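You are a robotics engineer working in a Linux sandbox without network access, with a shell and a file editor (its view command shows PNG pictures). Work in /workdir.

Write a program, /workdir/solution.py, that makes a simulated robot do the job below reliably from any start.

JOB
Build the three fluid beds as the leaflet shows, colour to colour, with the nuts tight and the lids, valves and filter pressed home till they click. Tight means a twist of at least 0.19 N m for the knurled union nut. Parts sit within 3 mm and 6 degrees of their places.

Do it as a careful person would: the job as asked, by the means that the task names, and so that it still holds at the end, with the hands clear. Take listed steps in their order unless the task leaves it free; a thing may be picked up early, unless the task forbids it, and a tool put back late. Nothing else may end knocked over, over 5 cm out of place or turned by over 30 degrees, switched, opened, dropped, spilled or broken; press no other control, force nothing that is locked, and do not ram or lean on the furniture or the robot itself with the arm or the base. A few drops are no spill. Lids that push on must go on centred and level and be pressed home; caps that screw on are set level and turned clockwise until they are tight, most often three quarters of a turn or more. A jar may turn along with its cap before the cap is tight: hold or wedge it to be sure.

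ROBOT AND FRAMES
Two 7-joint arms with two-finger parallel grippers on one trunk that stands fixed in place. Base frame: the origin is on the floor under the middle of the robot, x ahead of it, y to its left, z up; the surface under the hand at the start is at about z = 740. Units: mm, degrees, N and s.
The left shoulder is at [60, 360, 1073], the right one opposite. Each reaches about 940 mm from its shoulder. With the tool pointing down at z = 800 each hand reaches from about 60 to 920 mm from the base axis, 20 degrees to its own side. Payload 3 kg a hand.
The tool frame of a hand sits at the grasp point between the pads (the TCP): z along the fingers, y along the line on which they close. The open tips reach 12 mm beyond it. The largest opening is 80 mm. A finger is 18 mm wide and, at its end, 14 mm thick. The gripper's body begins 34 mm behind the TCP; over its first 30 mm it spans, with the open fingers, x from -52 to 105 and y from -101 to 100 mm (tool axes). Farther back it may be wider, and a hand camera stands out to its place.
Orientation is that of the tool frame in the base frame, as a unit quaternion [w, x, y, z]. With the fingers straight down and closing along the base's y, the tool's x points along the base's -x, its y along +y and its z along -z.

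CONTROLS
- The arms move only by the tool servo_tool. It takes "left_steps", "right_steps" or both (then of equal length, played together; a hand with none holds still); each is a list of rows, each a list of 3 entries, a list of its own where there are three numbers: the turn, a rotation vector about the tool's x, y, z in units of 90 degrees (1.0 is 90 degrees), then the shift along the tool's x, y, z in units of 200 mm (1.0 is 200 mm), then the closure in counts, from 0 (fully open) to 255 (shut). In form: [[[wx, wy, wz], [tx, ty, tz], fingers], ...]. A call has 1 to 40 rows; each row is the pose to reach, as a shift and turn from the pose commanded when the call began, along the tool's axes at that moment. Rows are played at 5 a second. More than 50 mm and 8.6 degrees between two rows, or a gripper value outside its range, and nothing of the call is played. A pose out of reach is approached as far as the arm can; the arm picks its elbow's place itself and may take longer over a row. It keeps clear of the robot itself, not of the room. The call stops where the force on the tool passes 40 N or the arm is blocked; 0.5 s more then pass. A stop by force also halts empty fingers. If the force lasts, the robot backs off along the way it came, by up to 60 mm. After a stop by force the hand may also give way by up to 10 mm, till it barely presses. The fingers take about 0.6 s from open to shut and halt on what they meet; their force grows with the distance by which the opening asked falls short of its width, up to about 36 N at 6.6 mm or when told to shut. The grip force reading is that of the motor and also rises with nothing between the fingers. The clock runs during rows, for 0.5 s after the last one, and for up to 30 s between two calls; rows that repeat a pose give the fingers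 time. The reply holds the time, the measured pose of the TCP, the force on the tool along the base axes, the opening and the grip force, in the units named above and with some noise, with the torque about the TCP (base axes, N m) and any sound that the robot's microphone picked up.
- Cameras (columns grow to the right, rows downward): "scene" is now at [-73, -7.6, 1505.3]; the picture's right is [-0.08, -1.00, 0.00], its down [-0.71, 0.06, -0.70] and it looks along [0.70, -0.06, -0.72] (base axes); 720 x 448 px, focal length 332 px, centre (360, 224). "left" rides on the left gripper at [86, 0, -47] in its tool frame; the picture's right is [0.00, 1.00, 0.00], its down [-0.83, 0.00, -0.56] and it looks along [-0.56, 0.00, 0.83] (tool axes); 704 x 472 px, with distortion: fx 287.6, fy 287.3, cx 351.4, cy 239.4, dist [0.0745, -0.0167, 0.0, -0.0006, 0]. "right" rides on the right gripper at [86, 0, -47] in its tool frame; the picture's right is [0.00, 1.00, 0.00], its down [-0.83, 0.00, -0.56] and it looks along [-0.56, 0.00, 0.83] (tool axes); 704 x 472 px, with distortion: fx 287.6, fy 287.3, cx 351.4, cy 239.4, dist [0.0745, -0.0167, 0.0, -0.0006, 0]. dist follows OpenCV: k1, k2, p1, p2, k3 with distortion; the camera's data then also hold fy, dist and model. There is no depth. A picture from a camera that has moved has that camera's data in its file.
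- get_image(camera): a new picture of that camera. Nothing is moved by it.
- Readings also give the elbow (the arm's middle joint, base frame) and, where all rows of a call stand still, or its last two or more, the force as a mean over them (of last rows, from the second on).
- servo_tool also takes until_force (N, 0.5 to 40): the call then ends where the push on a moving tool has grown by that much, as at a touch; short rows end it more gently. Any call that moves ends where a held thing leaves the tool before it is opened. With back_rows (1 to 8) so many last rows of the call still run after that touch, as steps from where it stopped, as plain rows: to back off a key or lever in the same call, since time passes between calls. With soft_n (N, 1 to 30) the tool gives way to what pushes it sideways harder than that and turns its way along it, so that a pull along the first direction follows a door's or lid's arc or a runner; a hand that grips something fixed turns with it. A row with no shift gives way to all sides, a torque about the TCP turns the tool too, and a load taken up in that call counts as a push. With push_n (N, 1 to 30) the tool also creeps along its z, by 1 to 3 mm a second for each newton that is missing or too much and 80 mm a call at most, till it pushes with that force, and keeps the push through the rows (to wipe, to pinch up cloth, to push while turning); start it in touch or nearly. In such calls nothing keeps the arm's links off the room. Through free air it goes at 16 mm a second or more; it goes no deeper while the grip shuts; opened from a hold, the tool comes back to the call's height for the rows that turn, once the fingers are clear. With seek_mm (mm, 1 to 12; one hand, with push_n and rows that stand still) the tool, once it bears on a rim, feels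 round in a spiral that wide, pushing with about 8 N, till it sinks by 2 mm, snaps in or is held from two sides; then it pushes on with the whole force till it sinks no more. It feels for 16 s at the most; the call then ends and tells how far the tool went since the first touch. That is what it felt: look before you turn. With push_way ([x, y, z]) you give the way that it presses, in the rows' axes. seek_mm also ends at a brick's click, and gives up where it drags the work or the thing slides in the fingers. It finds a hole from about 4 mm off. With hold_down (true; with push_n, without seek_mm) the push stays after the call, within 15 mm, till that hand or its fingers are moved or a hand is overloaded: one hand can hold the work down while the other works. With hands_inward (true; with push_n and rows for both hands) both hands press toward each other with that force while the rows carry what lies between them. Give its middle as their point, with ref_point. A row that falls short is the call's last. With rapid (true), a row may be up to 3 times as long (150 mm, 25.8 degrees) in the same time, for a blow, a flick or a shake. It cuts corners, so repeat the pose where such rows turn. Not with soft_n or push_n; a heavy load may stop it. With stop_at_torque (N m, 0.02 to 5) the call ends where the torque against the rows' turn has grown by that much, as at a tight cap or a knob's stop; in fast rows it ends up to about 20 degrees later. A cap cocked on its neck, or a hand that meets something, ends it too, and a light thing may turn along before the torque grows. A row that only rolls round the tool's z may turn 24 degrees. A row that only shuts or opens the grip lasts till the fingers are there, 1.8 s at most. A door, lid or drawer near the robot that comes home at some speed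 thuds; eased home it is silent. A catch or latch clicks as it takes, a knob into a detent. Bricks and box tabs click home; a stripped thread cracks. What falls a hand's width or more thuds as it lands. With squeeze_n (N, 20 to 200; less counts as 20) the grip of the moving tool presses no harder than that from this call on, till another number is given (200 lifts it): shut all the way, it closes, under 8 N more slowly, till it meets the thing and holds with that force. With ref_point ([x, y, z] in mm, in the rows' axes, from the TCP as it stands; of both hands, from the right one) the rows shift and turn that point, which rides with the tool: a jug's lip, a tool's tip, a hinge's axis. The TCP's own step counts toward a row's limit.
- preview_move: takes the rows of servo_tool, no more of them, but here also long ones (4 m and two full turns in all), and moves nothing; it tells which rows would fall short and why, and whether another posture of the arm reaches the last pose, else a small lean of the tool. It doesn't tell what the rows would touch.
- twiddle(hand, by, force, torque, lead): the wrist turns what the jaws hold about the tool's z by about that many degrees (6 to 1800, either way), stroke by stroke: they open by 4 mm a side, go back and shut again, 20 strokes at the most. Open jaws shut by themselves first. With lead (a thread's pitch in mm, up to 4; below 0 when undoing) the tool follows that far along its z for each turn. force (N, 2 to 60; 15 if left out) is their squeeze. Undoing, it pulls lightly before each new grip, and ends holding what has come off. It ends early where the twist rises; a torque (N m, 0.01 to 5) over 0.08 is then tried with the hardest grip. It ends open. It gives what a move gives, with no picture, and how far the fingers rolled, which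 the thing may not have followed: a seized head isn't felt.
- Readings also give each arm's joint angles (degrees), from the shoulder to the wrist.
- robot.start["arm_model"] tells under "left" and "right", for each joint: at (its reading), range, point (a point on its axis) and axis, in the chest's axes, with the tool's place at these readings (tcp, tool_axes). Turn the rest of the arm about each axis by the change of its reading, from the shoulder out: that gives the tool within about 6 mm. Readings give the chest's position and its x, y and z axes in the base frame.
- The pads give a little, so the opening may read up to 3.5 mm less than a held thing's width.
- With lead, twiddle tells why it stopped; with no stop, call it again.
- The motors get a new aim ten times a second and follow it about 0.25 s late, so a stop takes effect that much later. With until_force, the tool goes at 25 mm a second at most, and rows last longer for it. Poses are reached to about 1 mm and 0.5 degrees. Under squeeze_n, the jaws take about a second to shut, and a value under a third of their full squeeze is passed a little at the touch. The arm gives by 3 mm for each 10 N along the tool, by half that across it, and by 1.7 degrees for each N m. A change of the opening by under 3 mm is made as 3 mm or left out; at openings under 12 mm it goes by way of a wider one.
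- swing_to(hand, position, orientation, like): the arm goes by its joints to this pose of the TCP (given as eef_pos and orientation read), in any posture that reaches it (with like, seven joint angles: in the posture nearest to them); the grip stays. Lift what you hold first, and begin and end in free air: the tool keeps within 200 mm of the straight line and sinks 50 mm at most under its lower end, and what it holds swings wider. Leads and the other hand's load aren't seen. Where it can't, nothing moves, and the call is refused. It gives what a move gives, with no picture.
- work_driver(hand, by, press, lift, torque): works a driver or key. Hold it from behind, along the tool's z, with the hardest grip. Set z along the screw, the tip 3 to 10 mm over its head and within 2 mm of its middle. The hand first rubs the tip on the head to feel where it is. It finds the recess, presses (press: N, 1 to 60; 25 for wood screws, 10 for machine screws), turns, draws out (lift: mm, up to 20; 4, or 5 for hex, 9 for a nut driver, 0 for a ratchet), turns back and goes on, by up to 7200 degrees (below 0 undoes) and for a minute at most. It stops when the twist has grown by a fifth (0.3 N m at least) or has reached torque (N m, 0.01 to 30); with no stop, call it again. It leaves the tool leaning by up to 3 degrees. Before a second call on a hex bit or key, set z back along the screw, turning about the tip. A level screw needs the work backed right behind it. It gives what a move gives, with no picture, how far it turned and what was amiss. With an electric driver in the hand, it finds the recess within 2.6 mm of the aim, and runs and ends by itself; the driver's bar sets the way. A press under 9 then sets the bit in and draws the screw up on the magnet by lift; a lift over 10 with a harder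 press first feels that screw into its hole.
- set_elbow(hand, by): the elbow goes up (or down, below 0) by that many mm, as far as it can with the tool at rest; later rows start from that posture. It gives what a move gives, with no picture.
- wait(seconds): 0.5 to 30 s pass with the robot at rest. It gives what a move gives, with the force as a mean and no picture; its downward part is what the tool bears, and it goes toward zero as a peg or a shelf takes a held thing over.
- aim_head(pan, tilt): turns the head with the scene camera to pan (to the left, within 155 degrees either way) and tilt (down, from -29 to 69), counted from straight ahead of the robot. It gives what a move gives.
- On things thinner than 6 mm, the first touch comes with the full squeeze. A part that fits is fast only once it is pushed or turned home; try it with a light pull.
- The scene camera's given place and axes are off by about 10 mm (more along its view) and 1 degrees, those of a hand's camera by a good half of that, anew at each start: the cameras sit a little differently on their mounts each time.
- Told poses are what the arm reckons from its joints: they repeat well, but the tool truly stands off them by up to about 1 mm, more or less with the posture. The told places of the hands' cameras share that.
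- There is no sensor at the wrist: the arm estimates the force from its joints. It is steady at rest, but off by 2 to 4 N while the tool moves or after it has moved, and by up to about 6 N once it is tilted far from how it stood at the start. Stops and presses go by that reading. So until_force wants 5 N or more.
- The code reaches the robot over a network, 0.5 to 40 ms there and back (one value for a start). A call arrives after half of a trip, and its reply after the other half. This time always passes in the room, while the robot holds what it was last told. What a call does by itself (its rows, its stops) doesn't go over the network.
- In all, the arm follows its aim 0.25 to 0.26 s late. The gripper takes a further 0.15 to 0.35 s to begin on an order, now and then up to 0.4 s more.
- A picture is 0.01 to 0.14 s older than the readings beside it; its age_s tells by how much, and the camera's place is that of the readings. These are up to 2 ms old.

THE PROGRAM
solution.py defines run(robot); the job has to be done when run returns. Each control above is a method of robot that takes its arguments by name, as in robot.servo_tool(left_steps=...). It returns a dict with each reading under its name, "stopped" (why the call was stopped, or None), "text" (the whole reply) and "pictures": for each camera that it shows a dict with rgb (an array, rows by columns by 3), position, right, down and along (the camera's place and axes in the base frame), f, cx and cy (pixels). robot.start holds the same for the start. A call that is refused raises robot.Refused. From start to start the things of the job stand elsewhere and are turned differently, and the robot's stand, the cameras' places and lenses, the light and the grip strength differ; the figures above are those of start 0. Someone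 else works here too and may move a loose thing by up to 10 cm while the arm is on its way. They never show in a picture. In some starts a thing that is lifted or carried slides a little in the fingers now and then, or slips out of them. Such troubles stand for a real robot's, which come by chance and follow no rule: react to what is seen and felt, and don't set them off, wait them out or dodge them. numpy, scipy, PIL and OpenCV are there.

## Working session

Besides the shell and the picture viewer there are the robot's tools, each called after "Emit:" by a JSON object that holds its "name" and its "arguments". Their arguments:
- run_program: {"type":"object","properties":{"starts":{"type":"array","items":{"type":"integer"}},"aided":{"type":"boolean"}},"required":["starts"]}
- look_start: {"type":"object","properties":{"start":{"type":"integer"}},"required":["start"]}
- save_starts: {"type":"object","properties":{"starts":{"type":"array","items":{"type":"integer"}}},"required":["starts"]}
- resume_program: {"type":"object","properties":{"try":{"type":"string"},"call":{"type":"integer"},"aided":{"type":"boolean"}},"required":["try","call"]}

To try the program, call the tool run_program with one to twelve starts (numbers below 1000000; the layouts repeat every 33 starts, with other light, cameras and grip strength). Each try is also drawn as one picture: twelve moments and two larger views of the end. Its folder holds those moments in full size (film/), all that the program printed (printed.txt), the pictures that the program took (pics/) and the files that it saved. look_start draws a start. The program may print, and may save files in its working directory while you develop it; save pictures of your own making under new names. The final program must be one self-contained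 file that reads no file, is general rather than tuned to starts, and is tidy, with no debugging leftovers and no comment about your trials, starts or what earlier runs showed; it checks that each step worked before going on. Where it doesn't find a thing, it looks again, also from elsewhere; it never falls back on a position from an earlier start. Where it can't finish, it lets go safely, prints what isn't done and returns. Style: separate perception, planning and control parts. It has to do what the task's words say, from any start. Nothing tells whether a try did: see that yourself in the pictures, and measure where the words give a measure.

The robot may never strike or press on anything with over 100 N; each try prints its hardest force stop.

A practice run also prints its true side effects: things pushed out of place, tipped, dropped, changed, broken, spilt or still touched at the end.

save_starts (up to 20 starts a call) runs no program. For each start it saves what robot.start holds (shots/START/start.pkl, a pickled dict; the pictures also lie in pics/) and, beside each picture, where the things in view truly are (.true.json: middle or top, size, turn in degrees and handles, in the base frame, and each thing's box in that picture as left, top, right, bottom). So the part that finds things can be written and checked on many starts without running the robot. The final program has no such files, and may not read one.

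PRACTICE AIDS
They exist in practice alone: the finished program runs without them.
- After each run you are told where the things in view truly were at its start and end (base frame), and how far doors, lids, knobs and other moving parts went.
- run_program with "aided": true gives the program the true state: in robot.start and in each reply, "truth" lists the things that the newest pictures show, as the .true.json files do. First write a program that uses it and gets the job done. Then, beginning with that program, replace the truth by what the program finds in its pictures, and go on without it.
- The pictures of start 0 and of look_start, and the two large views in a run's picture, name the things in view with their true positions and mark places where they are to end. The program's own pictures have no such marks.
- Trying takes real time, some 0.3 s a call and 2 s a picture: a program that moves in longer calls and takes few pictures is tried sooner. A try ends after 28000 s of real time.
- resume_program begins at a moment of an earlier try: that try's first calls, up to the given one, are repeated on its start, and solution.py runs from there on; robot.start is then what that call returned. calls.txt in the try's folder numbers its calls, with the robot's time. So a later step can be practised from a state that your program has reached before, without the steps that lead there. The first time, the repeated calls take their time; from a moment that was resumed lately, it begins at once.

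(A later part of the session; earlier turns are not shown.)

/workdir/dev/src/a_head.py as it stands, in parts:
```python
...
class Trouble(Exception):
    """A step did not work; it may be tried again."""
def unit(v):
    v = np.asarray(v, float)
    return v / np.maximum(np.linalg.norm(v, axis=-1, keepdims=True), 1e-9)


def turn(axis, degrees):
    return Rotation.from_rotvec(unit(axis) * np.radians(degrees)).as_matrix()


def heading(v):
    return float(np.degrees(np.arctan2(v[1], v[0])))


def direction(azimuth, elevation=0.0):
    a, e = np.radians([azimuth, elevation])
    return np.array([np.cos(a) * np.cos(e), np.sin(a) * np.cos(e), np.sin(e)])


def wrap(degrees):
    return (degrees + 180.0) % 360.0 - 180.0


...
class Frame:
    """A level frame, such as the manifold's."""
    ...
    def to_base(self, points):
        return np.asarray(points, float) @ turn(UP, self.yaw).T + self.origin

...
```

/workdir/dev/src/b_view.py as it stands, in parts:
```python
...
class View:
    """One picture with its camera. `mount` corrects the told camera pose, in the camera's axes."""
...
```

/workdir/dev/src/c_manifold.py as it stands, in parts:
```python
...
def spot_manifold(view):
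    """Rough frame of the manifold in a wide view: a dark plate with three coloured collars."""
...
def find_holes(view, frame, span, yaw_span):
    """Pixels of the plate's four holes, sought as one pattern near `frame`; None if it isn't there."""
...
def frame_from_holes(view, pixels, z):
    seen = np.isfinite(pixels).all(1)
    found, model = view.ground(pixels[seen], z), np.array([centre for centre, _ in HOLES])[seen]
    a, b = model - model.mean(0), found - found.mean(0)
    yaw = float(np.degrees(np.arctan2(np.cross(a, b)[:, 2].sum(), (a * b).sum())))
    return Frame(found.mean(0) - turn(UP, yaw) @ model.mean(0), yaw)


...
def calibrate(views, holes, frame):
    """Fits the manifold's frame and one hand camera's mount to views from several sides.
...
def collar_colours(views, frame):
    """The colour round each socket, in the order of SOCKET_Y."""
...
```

View /tmp/m.png

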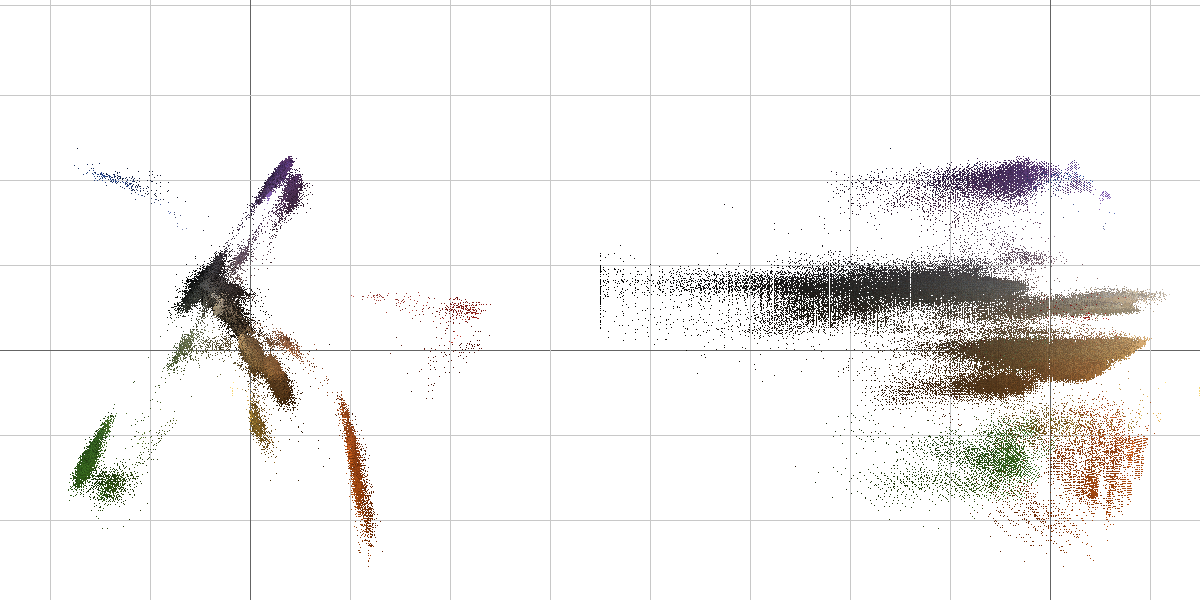

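```bash
cd /workdir; cat > dev/src/b2_colour.py <<'E'
# ======================================================================================
# Perception: colours
# ======================================================================================

def ramp(x, zero, one):
    return np.clip((x - zero) / np.float32(one - zero), 0, 1)


def hues(view):
    """Redness, blueness and lightness against the table's wood, which cancels cast and exposure."""
    if "hues" not in view.cache:
        logs = np.log(cv2.GaussianBlur(view.rgb.astype(np.float32), (0, 0), 0.8) + 6)
        maps = np.stack([logs[..., 0] - logs[..., 1], logs[..., 2] - logs[..., 1], logs.max(2)])
        samples = maps[:, ::6, ::6].reshape(3, -1)
        wood = np.array([0.24, -0.41, 4.8])
        for radius in (0.2, 0.12, 0.1):
            near = (np.hypot(*(samples[:2] - wood[:2, None])) < radius) & (samples[2] > wood[2] - 0.8)
            if near.sum() > 50:
                wood = np.median(samples[:, near], 1)
        view.cache["hues"] = maps - wood.astype(np.float32)[:, None, None]
    return view.cache["hues"]


def _neutral(red, blue):
    return ramp(blue - red, 0.17, 0.3) * ramp(np.hypot(red + 0.2, blue - 0.35), 0.42, 0.28)


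COLOUR_RULES = {
    "wood": lambda r, b, l: ramp(np.hypot(1.6 * r, b + 0.02), 0.26, 0.16) * ramp(l, -1.3, -0.9),
    "cream": lambda r, b, l: ramp(b - r, 0.13, 0.24) * ramp(np.hypot(r + 0.16, b - 0.27), 0.36, 0.24)
    * ramp(l, -0.5, -0.25),
    "white": lambda r, b, l: ramp(b - r, 0.1, 0.22) * ramp(np.hypot(r + 0.16, b - 0.27), 0.4, 0.28)
    * ramp(l, -0.75, -0.45),
    "grey": lambda r, b, l: _neutral(r, b) * ramp(l, 0.0, -0.2) * ramp(l, -1.45, -1.1),
    "black": lambda r, b, l: ramp(b - r, 0.05, 0.2) * ramp(np.hypot(r + 0.2, b - 0.35), 0.55, 0.4)
    * ramp(l, -0.7, -1.0),
    "purple": lambda r, b, l: ramp(b, 0.55, 0.75) * ramp(r, -0.2, -0.05) * ramp(r, 0.6, 0.45),
    "green": lambda r, b, l: ramp(r, -0.35, -0.5) * ramp(b, 0.05, -0.15),
    "orange": lambda r, b, l: ramp(r, 0.3, 0.42) * ramp(r, 0.95, 0.8) * ramp(b, -0.15, -0.3),
    "red": lambda r, b, l: ramp(r, 0.4, 0.6) * ramp(b, -0.18, -0.03) * ramp(b, 0.7, 0.55),
    "blue": lambda r, b, l: ramp(b, 0.58, 0.75) * ramp(r, -0.25, -0.38),
    "brass": lambda r, b, l: ramp(b + r, -0.12, -0.25) * ramp(np.abs(r), 0.25, 0.15),
}


def likeness(view, colour):
    """For each pixel, from 0 to 1, how much it looks like this colour."""
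    if colour not in view.cache:
        view.cache[colour] = COLOUR_RULES[colour](*hues(view)).astype(np.float16)
    return view.cache[colour]


E
cat > dev/src/d_parts.py <<'E'
@dataclass(eq=False)
class Body:
    kind: str
    centre: np.ndarray
    axis: np.ndarray = field(default_factory=UP.copy)
    colour: str = ""


def hidden(points, eye, bodies):
    """Which points one of these bodies hides from the eye."""
    steps = np.r_[1.0:12:1.0, 12:76:2.0]
    path = points[:, None] + unit(eye - points)[:, None] * steps[:, None]
    blocked = np.zeros(len(points), bool)
    for body in bodies:
        local = path - body.centre
        along = local @ body.axis
        radial = np.sqrt(np.maximum((local ** 2).sum(-1) - along ** 2, 0))
        for start, end, inner, outer, _ in SHAPES[body.kind]:
            blocked |= ((along > start + 0.1) & (along < end - 0.1)
                        & (radial > inner + 0.1 * np.sign(inner)) & (radial < outer - 0.1)).any(1)
    return blocked


E
cat > dev/src/e_reach.py <<'E'
# ======================================================================================
# Planning: reach
# ======================================================================================

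TOOL_DOWN = np.diag([-1.0, 1.0, -1.0])


def tool_rotation(yaw=0.0, lean=0.0):
    """Fingers down and closing level. A positive lean lowers the camera's side of the hand."""
    return turn(UP, yaw) @ turn([0, 1, 0], -lean) @ TOOL_DOWN


def tool_yaw(rotation):
    return heading(rotation[:, 1]) - 90.0


class Reach:
    """One arm's kinematics."""

    WRIST_BEHIND, WRIST_ASIDE = 207.0, 88.0
    STRETCH = (300.0, 708.0)
    ROLL = (-182.0, 80.0)

    def __init__(self, start, side):
        model, chest = start["arm_model"][side], np.array(start["chest position"], float)
        self.sign = 1.0 if side == "left" else -1.0
        self.rest = np.array(model["at"], float)
        self.low, self.high = np.array(model["range"], float).T
        self.points, self.axes = np.array(model["point"]) + chest, unit(model["axis"])
        self.tcp, self.tool = np.array(model["tcp"]) + chest, np.array(model["tool_axes"]).T
        self.shoulder = self.points[0]

    def roll(self, position, yaw):
        """About the last joint's angle at this yaw."""
        return wrap(self.sign * (yaw - heading(position - self.shoulder)) + 45.0) - 45.0

    def unwound_yaw(self, position, rotation):
        """The yaw, counted so that a steady change of it never passes the last joint's stop."""
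        return heading(position - self.shoulder) + self.sign * self.roll(position, tool_yaw(rotation))

    def stretch(self, position, rotation):
        along = rotation[:, 2]
        arm = position - self.WRIST_BEHIND * along - self.shoulder
        return float(np.linalg.norm(arm - self.WRIST_ASIDE * unit(arm - along * (arm @ along))))

    def allows(self, position, rotation):
        return (self.STRETCH[0] < self.stretch(position, rotation) < self.STRETCH[1]
                and self.ROLL[0] < self.roll(position, tool_yaw(rotation)) < self.ROLL[1])

    def forward(self, joints):
        steps = Rotation.from_rotvec(self.axes * np.radians(joints - self.rest)[:, None]).as_matrix()
        rotation, shift = np.eye(3), np.zeros(3)
        points, axes = np.zeros((7, 3)), np.zeros((7, 3))
        for i in range(7):
            points[i], axes[i] = rotation @ self.points[i] + shift, rotation @ self.axes[i]
            rotation = rotation @ steps[i]
            shift = points[i] - rotation @ self.points[i]
        return rotation @ self.tcp + shift, rotation @ self.tool, points, axes

    def posture(self, position, rotation, seed=None):
        """Joint angles for a pose, elbow high and far from the stops, and the least margin left."""
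        if seed is None:
            seed = [-self.sign * heading(position - self.shoulder), 30, 0, 100, 0, 45,
                    self.roll(position, tool_yaw(rotation))]
        joints = np.array(seed, float)
        for remaining in range(70, 0, -1):
            tcp, tool, points, axes = self.forward(joints)
            error = np.r_[position - tcp, 200 * Rotation.from_matrix(rotation @ tool.T).as_rotvec()]
            jacobian = np.vstack([np.cross(axes, tcp - points).T, 200 * axes.T])
            step = np.degrees(jacobian.T @ np.linalg.solve(jacobian @ jacobian.T + 100 * np.eye(6), error))
            if remaining > 5:
                wish = 30 * (np.exp((self.low - joints) / 20) - np.exp((joints - self.high) / 20))
                wish[[2, 4]] -= 0.1 * joints[[2, 4]]
                free = np.linalg.svd(jacobian)[2][-1]
                step += free * np.clip(free @ wish, -6, 6)
            joints += step * min(1.0, 15 / max(np.abs(step).max(), 1e-9))
        margin = float(np.minimum(joints - self.low, self.high - joints).min())
        return joints, (margin if np.linalg.norm(error) < 2 else -90.0)


E
cat > dev/src/g_arm.py <<'E'
# ======================================================================================
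# Control
# ======================================================================================

class Arm:
    """One arm with its jaws and camera."""

    def __init__(self, robot, side):
        self.robot, self.side = robot, side
        self.reach = Reach(robot.start, side)
        self.mount = np.zeros(6)
        self._take(robot.start)
        self._aim_at_reading()
        self.closure = self._counts(self.width)

    def _take(self, reply):
        self.reply = reply
        w, x, y, z = reply[self.side + "_orientation"]
        self.position = np.array(reply[self.side + "_eef_pos"], float)
        self.rotation = Rotation.from_quat([x, y, z, w]).as_matrix()
        self.force = np.array(reply[self.side + "_contact_force"], float)
        self.moment = np.array(reply[self.side + "_moment"], float)
        self.joints = np.array(reply[self.side + "_joint angles"], float)
        self.width = float(reply[self.side + "_width"])

    def _aim_at_reading(self):
        self.aim, self.aim_rotation = self.position.copy(), self.rotation.copy()

    @staticmethod
    def _counts(opening):
        return int(np.clip(round((80 - opening) / 80 * 255), 0, 255))

    def _play(self, poses, **options):
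        """Plays up to one call's worth of poses; gives why it stopped, or None."""
        rows = [[(Rotation.from_matrix(self.aim_rotation.T @ rotation).as_rotvec() / (np.pi / 2)).tolist(),
                 (self.aim_rotation.T @ (position - self.aim) / 200).tolist(), self.closure]
                for position, rotation in poses]
        self._take(self.robot.servo_tool(**{self.side + "_steps": rows}, **options))
        self.aim, self.aim_rotation = poses[-1]
        stopped = self.reply["stopped"] or ("out of reach" if "out of reach" in self.reply["text"] else None)
        lag = np.linalg.norm(self.position - self.aim)
        if stopped or lag > 1.5 + 0.6 * np.linalg.norm(self.force):
            self._aim_at_reading()
        return stopped

    def _between(self, start, end, pace, spin):
        (p0, r0), (p1, r1) = start, end
        yaw0, yaw1 = self.reach.unwound_yaw(p0, r0), self.reach.unwound_yaw(p1, r1)
        lean0 = turn(UP, -yaw0) @ r0
        change = Rotation.from_matrix(turn(UP, -yaw1) @ r1 @ lean0.T).as_rotvec()
        angle = np.hypot(yaw1 - yaw0, np.degrees(np.linalg.norm(change)))
        count = max(1, int(np.ceil(max(np.linalg.norm(p1 - p0) / pace, angle / spin))))
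        return [(p0 + (p1 - p0) * s,
                 turn(UP, yaw0 + (yaw1 - yaw0) * s) @ Rotation.from_rotvec(change * s).as_matrix() @ lean0)
                for s in np.arange(1, count + 1) / count]

    def follow(self, waypoints, pace=40.0, spin=8.0, rest=0, **options):
        """Goes straight from waypoint to waypoint, `pace` mm a row; gives why it stopped, or None."""
        poses = [(self.aim, self.aim_rotation)]
        for position, rotation in waypoints:
            poses += self._between(poses[-1], (np.asarray(position, float), rotation), pace, spin)
        poses = poses[1:] + poses[-1:] * rest
        while poses:
            count = 1
            while count < min(40, len(poses)) and np.trace(self.aim_rotation.T @ poses[count][1]) > -0.9:
                count += 1
            stopped = self._play(poses[:count], **options)
            if stopped:
                return stopped
            poses = poses[count:]
        return None

    def move(self, position, rotation=None, **options):
        """A move that is expected to meet nothing."""
        stopped = self.follow([(position, self.aim_rotation if rotation is None else rotation)], **options)
        if stopped:
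            raise Trouble(f"the {self.side} arm was stopped: {stopped}")

    def swing(self, position, rotation, joints):
        x, y, z, w = Rotation.from_matrix(rotation).as_quat()
        try:
            self._take(self.robot.swing_to(hand=self.side, position=[float(v) for v in position],
                                           orientation=[float(v) for v in (w, x, y, z)],
                                           like=[float(v) for v in joints]))
        except self.robot.Refused:
            return False
        self._aim_at_reading()
        return not self.reply["stopped"]

    def look(self):
        picture = self.robot.get_image(camera=self.side)["pictures"][self.side]
        return View(picture, self.mount, (self.position, self.rotation, self.width))


E
cat > dev/survey_run.py <<'E'
import pickle
REC=[]
def rec(arm,tag):
    r=arm.robot.get_image(camera=arm.side); REC.append(dict(tag=tag,side=arm.side,pic=r['pictures'][arm.side],tool=(arm.position,arm.rotation,arm.width),truth=r.get('truth'),joints=arm.joints))
    return View(REC[-1]['pic'],arm.mount,REC[-1]['tool'])
CAMERA=np.array([86,0,-47.]); SIGHT=direction(180,67)
def view_pose(arm,target,dist,yaw,lean):
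    for l in np.arange(lean,lean+41,5):
        R=tool_rotation(yaw,l); p=target-R@(CAMERA+SIGHT*dist)
        if arm.reach.allows(p,R): return p,R
    print('unreach',arm.side,target)
def run(robot):
    arms=[Arm(robot,s) for s in('left','right')]
    def park(a): a.move(np.array([420,400*a.reach.sign,1050.]),TOOL_DOWN)
    for a in arms: park(a)
    r=robot.get_image(camera='scene'); REC.append(dict(tag='scene',pic=r['pictures']['scene'],truth=r.get('truth')))
    fr=spot_manifold(View(r['pictures']['scene'])); print(fr)
    robot.aim_head(pan=150,tilt=-29); robot.get_image(camera='scene')
    try:
      for a in arms:
        sg=a.reach.sign; V=[];H=[]
        for yaw,lean,dist in [(0,-20,260),(35,-15,200),(0,15,210),(-45,-15,190),(-95,0,230),(-135,0,230)]:
            a.move(*view_pose(a,fr.to_base([-35,-20,0]),dist,fr.yaw+yaw*sg,lean),rest=2); v=rec(a,'cal')
            h=find_holes(v,fr,*((60,8) if not V else (30,2)))
            if h is None: print('noholes'); continue
            if not V: fr=frame_from_holes(v,h,fr.origin[2])
            V.append(v);H.append(h)
        fr,a.mount,q=calibrate(V,H,fr); print(fr,np.round(a.mount,3),round(q,2)); REC.append(dict(tag='calib',side=a.side,frame=(fr.origin,fr.yaw),mount=a.mount))
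        for x,y in [(-150,110),(30,110),(170,110),(170,340),(10,340),(-150,340)]:
            ps=view_pose(a,fr.to_base([x,y*sg-50,-28]),300,0,-20)
            if ps: a.move(*ps,rest=1); rec(a,'survey')
        park(a)
    finally: pickle.dump(REC,open('rec.pkl','wb'))
E
cat dev/src/{a_head,b_view,b2_colour,d_parts,c_manifold,e_reach,g_arm}.py dev/survey_run.py > solution.py
cat > /tmp/a.py <<'E'
import pickle,time
exec(open('/workdir/solution.py').read())
for i in (0,1,2,3,4,5,6,7):
    s=pickle.load(open(f'shots/{i}/start.pkl','rb')); t=time.time(); print(spot_manifold(View(s['pictures']['scene'])),round(time.time()-t,1))
S=pickle.load(open('runs/004_start2/shots.pkl','rb'))
for k in(0,7):
    fr=Frame(np.array([640,70,768.]),0);V=[];H=[];t=time.time()
    for s in S[k:k+7]:
        q=s['read'][s['side']+'_orientation'];v=View(s['pic'],np.zeros(6),(np.array(s['read'][s['side']+'_eef_pos']),Rotation.from_quat(q[1:]+q[:1]).as_matrix(),80))
        h=find_holes(v,fr,*((60,8) if not V else (30,2)))
        if h is None: print('none');continue
        if not V: fr=frame_from_holes(v,h,768)
        V.append(v);H.append(h)
    print(calibrate(V,H,fr),time.time()-t,collar_colours(V,fr))
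K=Reach(pickle.load(open('shots/2/start.pkl','rb')),'right')
for p,y,l in[([600,0,800],0,0),([600,0,800],0,50),([600,-300,800],170,0)]: t=time.time();print(K.posture(np.array(p,float),tool_rotation(y,l)),K.roll(np.array(p),y),time.time()-t)
E
python3 /tmp/a.py
```

```text
Frame(origin=array([664.,  -6., 768.]), yaw=0.0) 1.0
Frame(origin=array([628.,   0., 768.]), yaw=0.0) 1.0
Frame(origin=array([652.,  66., 768.]), yaw=0.0) 1.0
Frame(origin=array([640., -30., 768.]), yaw=0.0) 1.0
Frame(origin=array([610., 102., 768.]), yaw=0.0) 1.1
Frame(origin=array([640., -12., 768.]), yaw=0.0) 1.0
Frame(origin=array([652.,  54., 768.]), yaw=0.0) 1.1
Frame(origin=array([610., -30., 768.]), yaw=0.0) 1.0
(Frame(origin=array([627.2686032 ,  85.39892839, 768.17361808]), yaw=0.22338981626521942), array([ 7.54802269e+00, -3.49340580e+00, -9.80312054e+00,  4.51820656e-03,
       -7.92207622e-03,  5.78698198e-03]), 0.9469480889903024) 0.5936846733093262 ['purple', 'green', 'orange']
(Frame(origin=array([626.87436444,  86.67498519, 768.93730958]), yaw=0.5137327123140389), array([-3.29326440e-01, -2.52190550e+00,  1.19922149e+01, -3.05823678e-03,
        1.70433348e-02, -1.89168576e-02]), 0.8700143472022955) 0.5481112003326416 ['purple', 'green', 'orange']
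(array([ 34.66404728,  39.47562466,  -1.02833721, 103.63569554,
         1.09201702,  36.89310041,  32.9947455 ]), 59.524375343066296) 33.68517107856928 0.012689590454101562
(array([ 86.8698286 ,  61.30152053, -45.61606129, 121.23900278,
        24.09974839, -16.73808074,  44.2608695 ]), 16.26191926224042) 33.68517107856928 0.011939287185668945
(array([  -2.94657213,   27.07537342,    8.45611983,  127.66338745,
         -8.85134142,   25.77763768, -157.42479888]), 46.336612552271376) -163.66097258946584 0.011785268783569336
```

```bash
cd /workdir && ls . dev dev/src runs && wc -l dev/src/*.py
```

```text
.:
dev
lst.py
pics
runs
shots
solution.py
start0

dev:
__pycache__
ba0.py
base0.py
cam0.py
kin0.py
meas.py
mont.py
par2.pkl
src
survey_run.py

dev/src:
a_head.py
b2_colour.py
b_view.py
c_manifold.py
d_parts.py
e_reach.py
g_arm.py

runs:
002_start0
003_start0
004_start2
005_start2
006_start2
007_start2
008_start2
009_start2
010_start2
011_start2
   99 dev/src/a_head.py
   52 dev/src/b2_colour.py
  119 dev/src/b_view.py
  145 dev/src/c_manifold.py
   23 dev/src/d_parts.py
   80 dev/src/e_reach.py
   94 dev/src/g_arm.py
  612 total
```

```bash
cd /workdir && cat dev/src/a_head.py dev/src/b_view.py dev/src/b2_colour.py dev/src/d_parts.py
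```

```text
"""Builds the three fluid beds of the leaflet with a two-armed robot.

The file has five parts: the kit's measures, perception (pictures to poses), planning (reach,
clearance, grasps, free spots), control (arm and jaws) and the job itself.
Units are mm, degrees and N; poses are in the base frame unless a name says otherwise.
"""
from dataclasses import dataclass, field, replace
from itertools import permutations

import cv2
import numpy as np
from scipy.ndimage import gaussian_filter1d
from scipy.spatial.transform import Rotation

# ======================================================================================
# The kit
# ======================================================================================

TABLE_Z = 740.0
BED_COLOURS = ("purple", "green", "orange")

# Manifold frame: origin on the plate's top under the middle socket, x away from the labels.
PLATE_X, PLATE_Y, PLATE_HEIGHT = (-84.2, 40.2), (-179.8, 140.0), 28.0
SOCKET_Y = (95.0, 0.0, -95.0)
SOCKET_HEIGHT, COLLAR_RADIUS = 23.4, 35.9
VALVE_HOLES = [np.array([-64.0, y, 0.0]) for y in SOCKET_Y]
FILTER_HOLE = np.array([-34.0, -158.0, 0.0])
HOLES = [(hole, 4.6) for hole in VALVE_HOLES] + [(FILTER_HOLE, 6.1)]

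# Every part is a stack of hollow cylinders along its axis, which points up when it is fitted:
# (from, to, inner radius, outer radius, colour). "own" stands for the colour of its bed.
SHAPES = {
    "disc": [(-5, 5, 0, 22.3, "cream")],
    "ring": [(-4, 4, 17.5, 22.5, "black")],
    "tube": [(-31, -28, 16.9, 22.4, "white"), (-28, -9, 16.9, 19.9, "white"),
             (-9, 17.5, 16.9, 19.9, "own"), (17.5, 31, 16.9, 19.9, "white")],
    "nut": [(-9.5, 6, 26, 29.3, "grey"), (6, 9.5, 20.7, 29.3, "grey")],
    "lid": [(-7.5, 3.5, 20.3, 23.4, "own"), (3.5, 7.5, 0, 23.4, "own")],
    "valve": [(-17.7, -8.7, 0, 4.1, "brass"), (-8.7, 2.6, 0, 7.2, "brass"),
              (2.6, 6, 0, 2.5, "brass"), (6, 18, 0, 8.6, "red")],
    "filter": [(-27.7, -18, 0, 5.8, "blue"), (-18, -10, 0, 12.8, "blue"), (-10, 8, 0, 12.2, "white"),
               (8, 14.8, 0, 12.8, "blue"), (14.8, 27.7, 0, 3.2, "blue")],
    "socket": [(-SOCKET_HEIGHT, 0, 22.9, 25.6, "grey")],
}

UP = np.array([0.0, 0.0, 1.0])


class Trouble(Exception):
    """A step did not work; it may be tried again."""


def unit(v):
    v = np.asarray(v, float)
    return v / np.maximum(np.linalg.norm(v, axis=-1, keepdims=True), 1e-9)


def turn(axis, degrees):
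    return Rotation.from_rotvec(unit(axis) * np.radians(degrees)).as_matrix()


def heading(v):
    return float(np.degrees(np.arctan2(v[1], v[0])))


def direction(azimuth, elevation=0.0):
    a, e = np.radians([azimuth, elevation])
    return np.array([np.cos(a) * np.cos(e), np.sin(a) * np.cos(e), np.sin(e)])


def wrap(degrees):
    return (degrees + 180.0) % 360.0 - 180.0


def angle_between(a, b):
    return float(np.degrees(np.arccos(np.clip(np.dot(a, b), -1, 1))))


def flat_distance(a, b):
    return float(np.hypot(a[0] - b[0], a[1] - b[1]))


def at_height(point, z):
    return np.array([point[0], point[1], z], float)


@dataclass
class Frame:
    """A level frame, such as the manifold's."""
    origin: np.ndarray
    yaw: float

    def to_base(self, points):
        return np.asarray(points, float) @ turn(UP, self.yaw).T + self.origin

    def from_base(self, points):
        return (np.asarray(points, float) - self.origin) @ turn(UP, self.yaw)


# ======================================================================================
# Perception: pictures
# ======================================================================================

# Outline of a finger in the tool frame: (z, half width, inner side, outer side) from its pad.
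FINGER_SECTIONS = [(12, 9, 0, 14), (-5, 9, 0, 15), (-24, 10.5, 13, 26), (-34, 10.5, 13, 26)]


class View:
    """One picture with its camera. `mount` corrects the told camera pose, in the camera's axes."""

    def __init__(self, picture, mount=np.zeros(6), tool=None):
        self.rgb = np.ascontiguousarray(picture["rgb"])
        self.focal = np.array([picture["f"], picture.get("fy", picture["f"])], float)
        self.middle = np.array([picture["cx"], picture["cy"]], float)
        self.dist = np.array(picture.get("dist", np.zeros(5)), float)
        self.told_place = np.array(picture["position"], float)
        self.told_axes = np.column_stack([picture[k] for k in ("right", "down", "along")])
        self.tool = tool
        self.cache = {}
        self.remount(mount)

    def remount(self, mount):
        self.place = self.told_place + self.told_axes @ mount[:3]
        self.axes = self.told_axes @ Rotation.from_rotvec(mount[3:]).as_matrix()
        self.clear = np.zeros(self.rgb.shape[:2], np.uint8)
        self.clear[4:-4, 4:-4] = 1
        if self.tool is not None:
            self._mask_fingers(*self.tool)

    def _mask_fingers(self, tcp, rotation, width):
        for side in (1, -1):
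            sections = [[[x * (half + 1.5), side * (width / 2 + y), z + 1.5 * (z > 0)]
                         for x in (1, -1) for y in (inner - 2.5, outer + 2)]
                        for z, half, inner, outer in FINGER_SECTIONS]
            for lower, upper in zip(sections, sections[1:]):
                corners = self.project(np.array(lower + upper) @ rotation.T + tcp)
                cv2.fillConvexPoly(self.clear, cv2.convexHull(corners.astype(np.int32)), 0)

    def project(self, points):
        local = (np.asarray(points, float) - self.place) @ self.axes
        depth = np.maximum(local[..., 2], 1.0)
        x, y = local[..., 0] / depth, local[..., 1] / depth
        k1, k2, p1, p2, k3 = self.dist
        r2 = np.minimum(x * x + y * y, 3.0)
        gain = 1 + r2 * (k1 + r2 * (k2 + r2 * k3))
        x, y = np.clip(x, -9, 9), np.clip(y, -9, 9)
        bent = np.stack([x * gain + 2 * p1 * x * y + p2 * (r2 + 2 * x * x),
                         y * gain + p1 * (r2 + 2 * y * y) + 2 * p2 * x * y], -1)
        return bent * self.focal + self.middle

    def ground(self, pixels, z):
        """Where the rays through these pixels meet the level z."""
        bent = ((np.asarray(pixels, float) - self.middle) / self.focal).reshape(-1, 1, 2)
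        flat = cv2.undistortPoints(bent, np.eye(3), self.dist).reshape(-1, 2)
        rays = np.column_stack([flat, np.ones(len(flat))]) @ self.axes.T
        return self.place + rays * ((z - self.place[2]) / np.minimum(rays[:, 2:], -1e-3))

    def lookup(self, image, pixels):
        """Nearest-pixel values of an image of this view's size."""
        column = np.clip(np.rint(pixels[..., 0]).astype(int), 0, image.shape[1] - 1)
        row = np.clip(np.rint(pixels[..., 1]).astype(int), 0, image.shape[0] - 1)
        return image[row, column]

    def sees(self, points):
        return self.lookup(self.clear, self.project(points)) > 0

    @property
    def tone(self):
        """The picture on a scale that makes dark edges count about as much as light ones."""
        if "tone" not in self.cache:
            level = max(float(np.median(self.rgb[::8, ::8].max(-1))), 40.0)
            self.cache["tone"] = np.log(self.rgb.astype(np.float32) + np.float32(0.25 * level))
        return self.cache["tone"]

    def normals(self, points, tangents):
        pixels = self.project(points)
        along = unit(self.project(points + 0.1 * tangents) - pixels)
        return pixels, np.stack([along[..., 1], -along[..., 0]], -1)

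    def find_edges(self, points, tangents, reach):
        """Looks across each outline point for the picture's edge.

        Gives its offset in pixels, the change of the point's own offset for each mm that it
        moves, and whether there is a clear edge at all.
        """
        pixels, normals = self.normals(points, tangents)
        steps = np.arange(-reach - 2, reach + 2.01, 0.5)
        probe = (pixels[:, None] + normals[:, None] * steps[:, None]).astype(np.float32)
        profile = cv2.remap(self.tone, probe[..., 0], probe[..., 1], cv2.INTER_CUBIC,
                            borderMode=cv2.BORDER_REPLICATE)
        slope = 2 * np.linalg.norm(gaussian_filter1d(profile, 1.4, axis=1, order=1), axis=2)[:, 3:-3]
        steps = steps[4:-4]
        before, here, after = slope[:, :-2], slope[:, 1:-1], slope[:, 2:]
        merit = here * (here >= before) * (here >= after) * np.exp(-0.5 * (steps / reach) ** 2)
        best = np.arange(len(points)), merit.argmax(1)
        curve = np.minimum(before[best] - 2 * here[best] + after[best], -1e-9)
        offset = steps[best[1]] + np.clip(0.25 * (before[best] - after[best]) / curve, -0.5, 0.5)
        gain = np.stack([((self.project(points + 0.1 * e) - pixels) * normals).sum(1) * 10
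                         for e in np.eye(3)], 1)
        return offset, gain, (merit[best] > 0.025) & (self.lookup(self.clear, pixels) > 0)


def robust_step(rows, offsets, scale, prior_weight, prior_offset):
    """One least-squares step that ignores stray edges and leans on a prior."""
    step = np.zeros(rows.shape[1])
    for width in (3 * scale, 2 * scale, scale, scale):
        weights = 1 / (1 + ((offsets - rows @ step) / width) ** 2) ** 2
        step = np.linalg.solve(rows.T @ (rows * weights[:, None]) + np.diag(prior_weight),
                               rows.T @ (offsets * weights) + prior_weight * prior_offset)
    return step


def circle(centre, radius, count):
    angles = np.linspace(0, 2 * np.pi, count, endpoint=False)
    outward = np.column_stack([np.cos(angles), np.sin(angles), np.zeros(count)])
    return centre + radius * outward, np.cross(UP, outward)


# ======================================================================================
# Perception: colours
# ======================================================================================

def ramp(x, zero, one):
    return np.clip((x - zero) / np.float32(one - zero), 0, 1)


def hues(view):
    """Redness, blueness and lightness against the table's wood, which cancels cast and exposure."""
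    if "hues" not in view.cache:
        logs = np.log(cv2.GaussianBlur(view.rgb.astype(np.float32), (0, 0), 0.8) + 6)
        maps = np.stack([logs[..., 0] - logs[..., 1], logs[..., 2] - logs[..., 1], logs.max(2)])
        samples = maps[:, ::6, ::6].reshape(3, -1)
        wood = np.array([0.24, -0.41, 4.8])
        for radius in (0.2, 0.12, 0.1):
            near = (np.hypot(*(samples[:2] - wood[:2, None])) < radius) & (samples[2] > wood[2] - 0.8)
            if near.sum() > 50:
                wood = np.median(samples[:, near], 1)
        view.cache["hues"] = maps - wood.astype(np.float32)[:, None, None]
    return view.cache["hues"]


def _neutral(red, blue):
    return ramp(blue - red, 0.17, 0.3) * ramp(np.hypot(red + 0.2, blue - 0.35), 0.42, 0.28)


COLOUR_RULES = {
    "wood": lambda r, b, l: ramp(np.hypot(1.6 * r, b + 0.02), 0.26, 0.16) * ramp(l, -1.3, -0.9),
    "cream": lambda r, b, l: ramp(b - r, 0.13, 0.24) * ramp(np.hypot(r + 0.16, b - 0.27), 0.36, 0.24)
    * ramp(l, -0.5, -0.25),
    "white": lambda r, b, l: ramp(b - r, 0.1, 0.22) * ramp(np.hypot(r + 0.16, b - 0.27), 0.4, 0.28)
    * ramp(l, -0.75, -0.45),
    "grey": lambda r, b, l: _neutral(r, b) * ramp(l, 0.0, -0.2) * ramp(l, -1.45, -1.1),
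    "black": lambda r, b, l: ramp(b - r, 0.05, 0.2) * ramp(np.hypot(r + 0.2, b - 0.35), 0.55, 0.4)
    * ramp(l, -0.7, -1.0),
    "purple": lambda r, b, l: ramp(b, 0.55, 0.75) * ramp(r, -0.2, -0.05) * ramp(r, 0.6, 0.45),
    "green": lambda r, b, l: ramp(r, -0.35, -0.5) * ramp(b, 0.05, -0.15),
    "orange": lambda r, b, l: ramp(r, 0.3, 0.42) * ramp(r, 0.95, 0.8) * ramp(b, -0.15, -0.3),
    "red": lambda r, b, l: ramp(r, 0.4, 0.6) * ramp(b, -0.18, -0.03) * ramp(b, 0.7, 0.55),
    "blue": lambda r, b, l: ramp(b, 0.58, 0.75) * ramp(r, -0.25, -0.38),
    "brass": lambda r, b, l: ramp(b + r, -0.12, -0.25) * ramp(np.abs(r), 0.25, 0.15),
}


def likeness(view, colour):
    """For each pixel, from 0 to 1, how much it looks like this colour."""
    if colour not in view.cache:
        view.cache[colour] = COLOUR_RULES[colour](*hues(view)).astype(np.float16)
    return view.cache[colour]


@dataclass(eq=False)
class Body:
    kind: str
    centre: np.ndarray
    axis: np.ndarray = field(default_factory=UP.copy)
    colour: str = ""


def hidden(points, eye, bodies):
    """Which points one of these bodies hides from the eye."""
    steps = np.r_[1.0:12:1.0, 12:76:2.0]
    path = points[:, None] + unit(eye - points)[:, None] * steps[:, None]
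    blocked = np.zeros(len(points), bool)
    for body in bodies:
        local = path - body.centre
        along = local @ body.axis
        radial = np.sqrt(np.maximum((local ** 2).sum(-1) - along ** 2, 0))
        for start, end, inner, outer, _ in SHAPES[body.kind]:
            blocked |= ((along > start + 0.1) & (along < end - 0.1)
                        & (radial > inner + 0.1 * np.sign(inner)) & (radial < outer - 0.1)).any(1)
    return blocked
```

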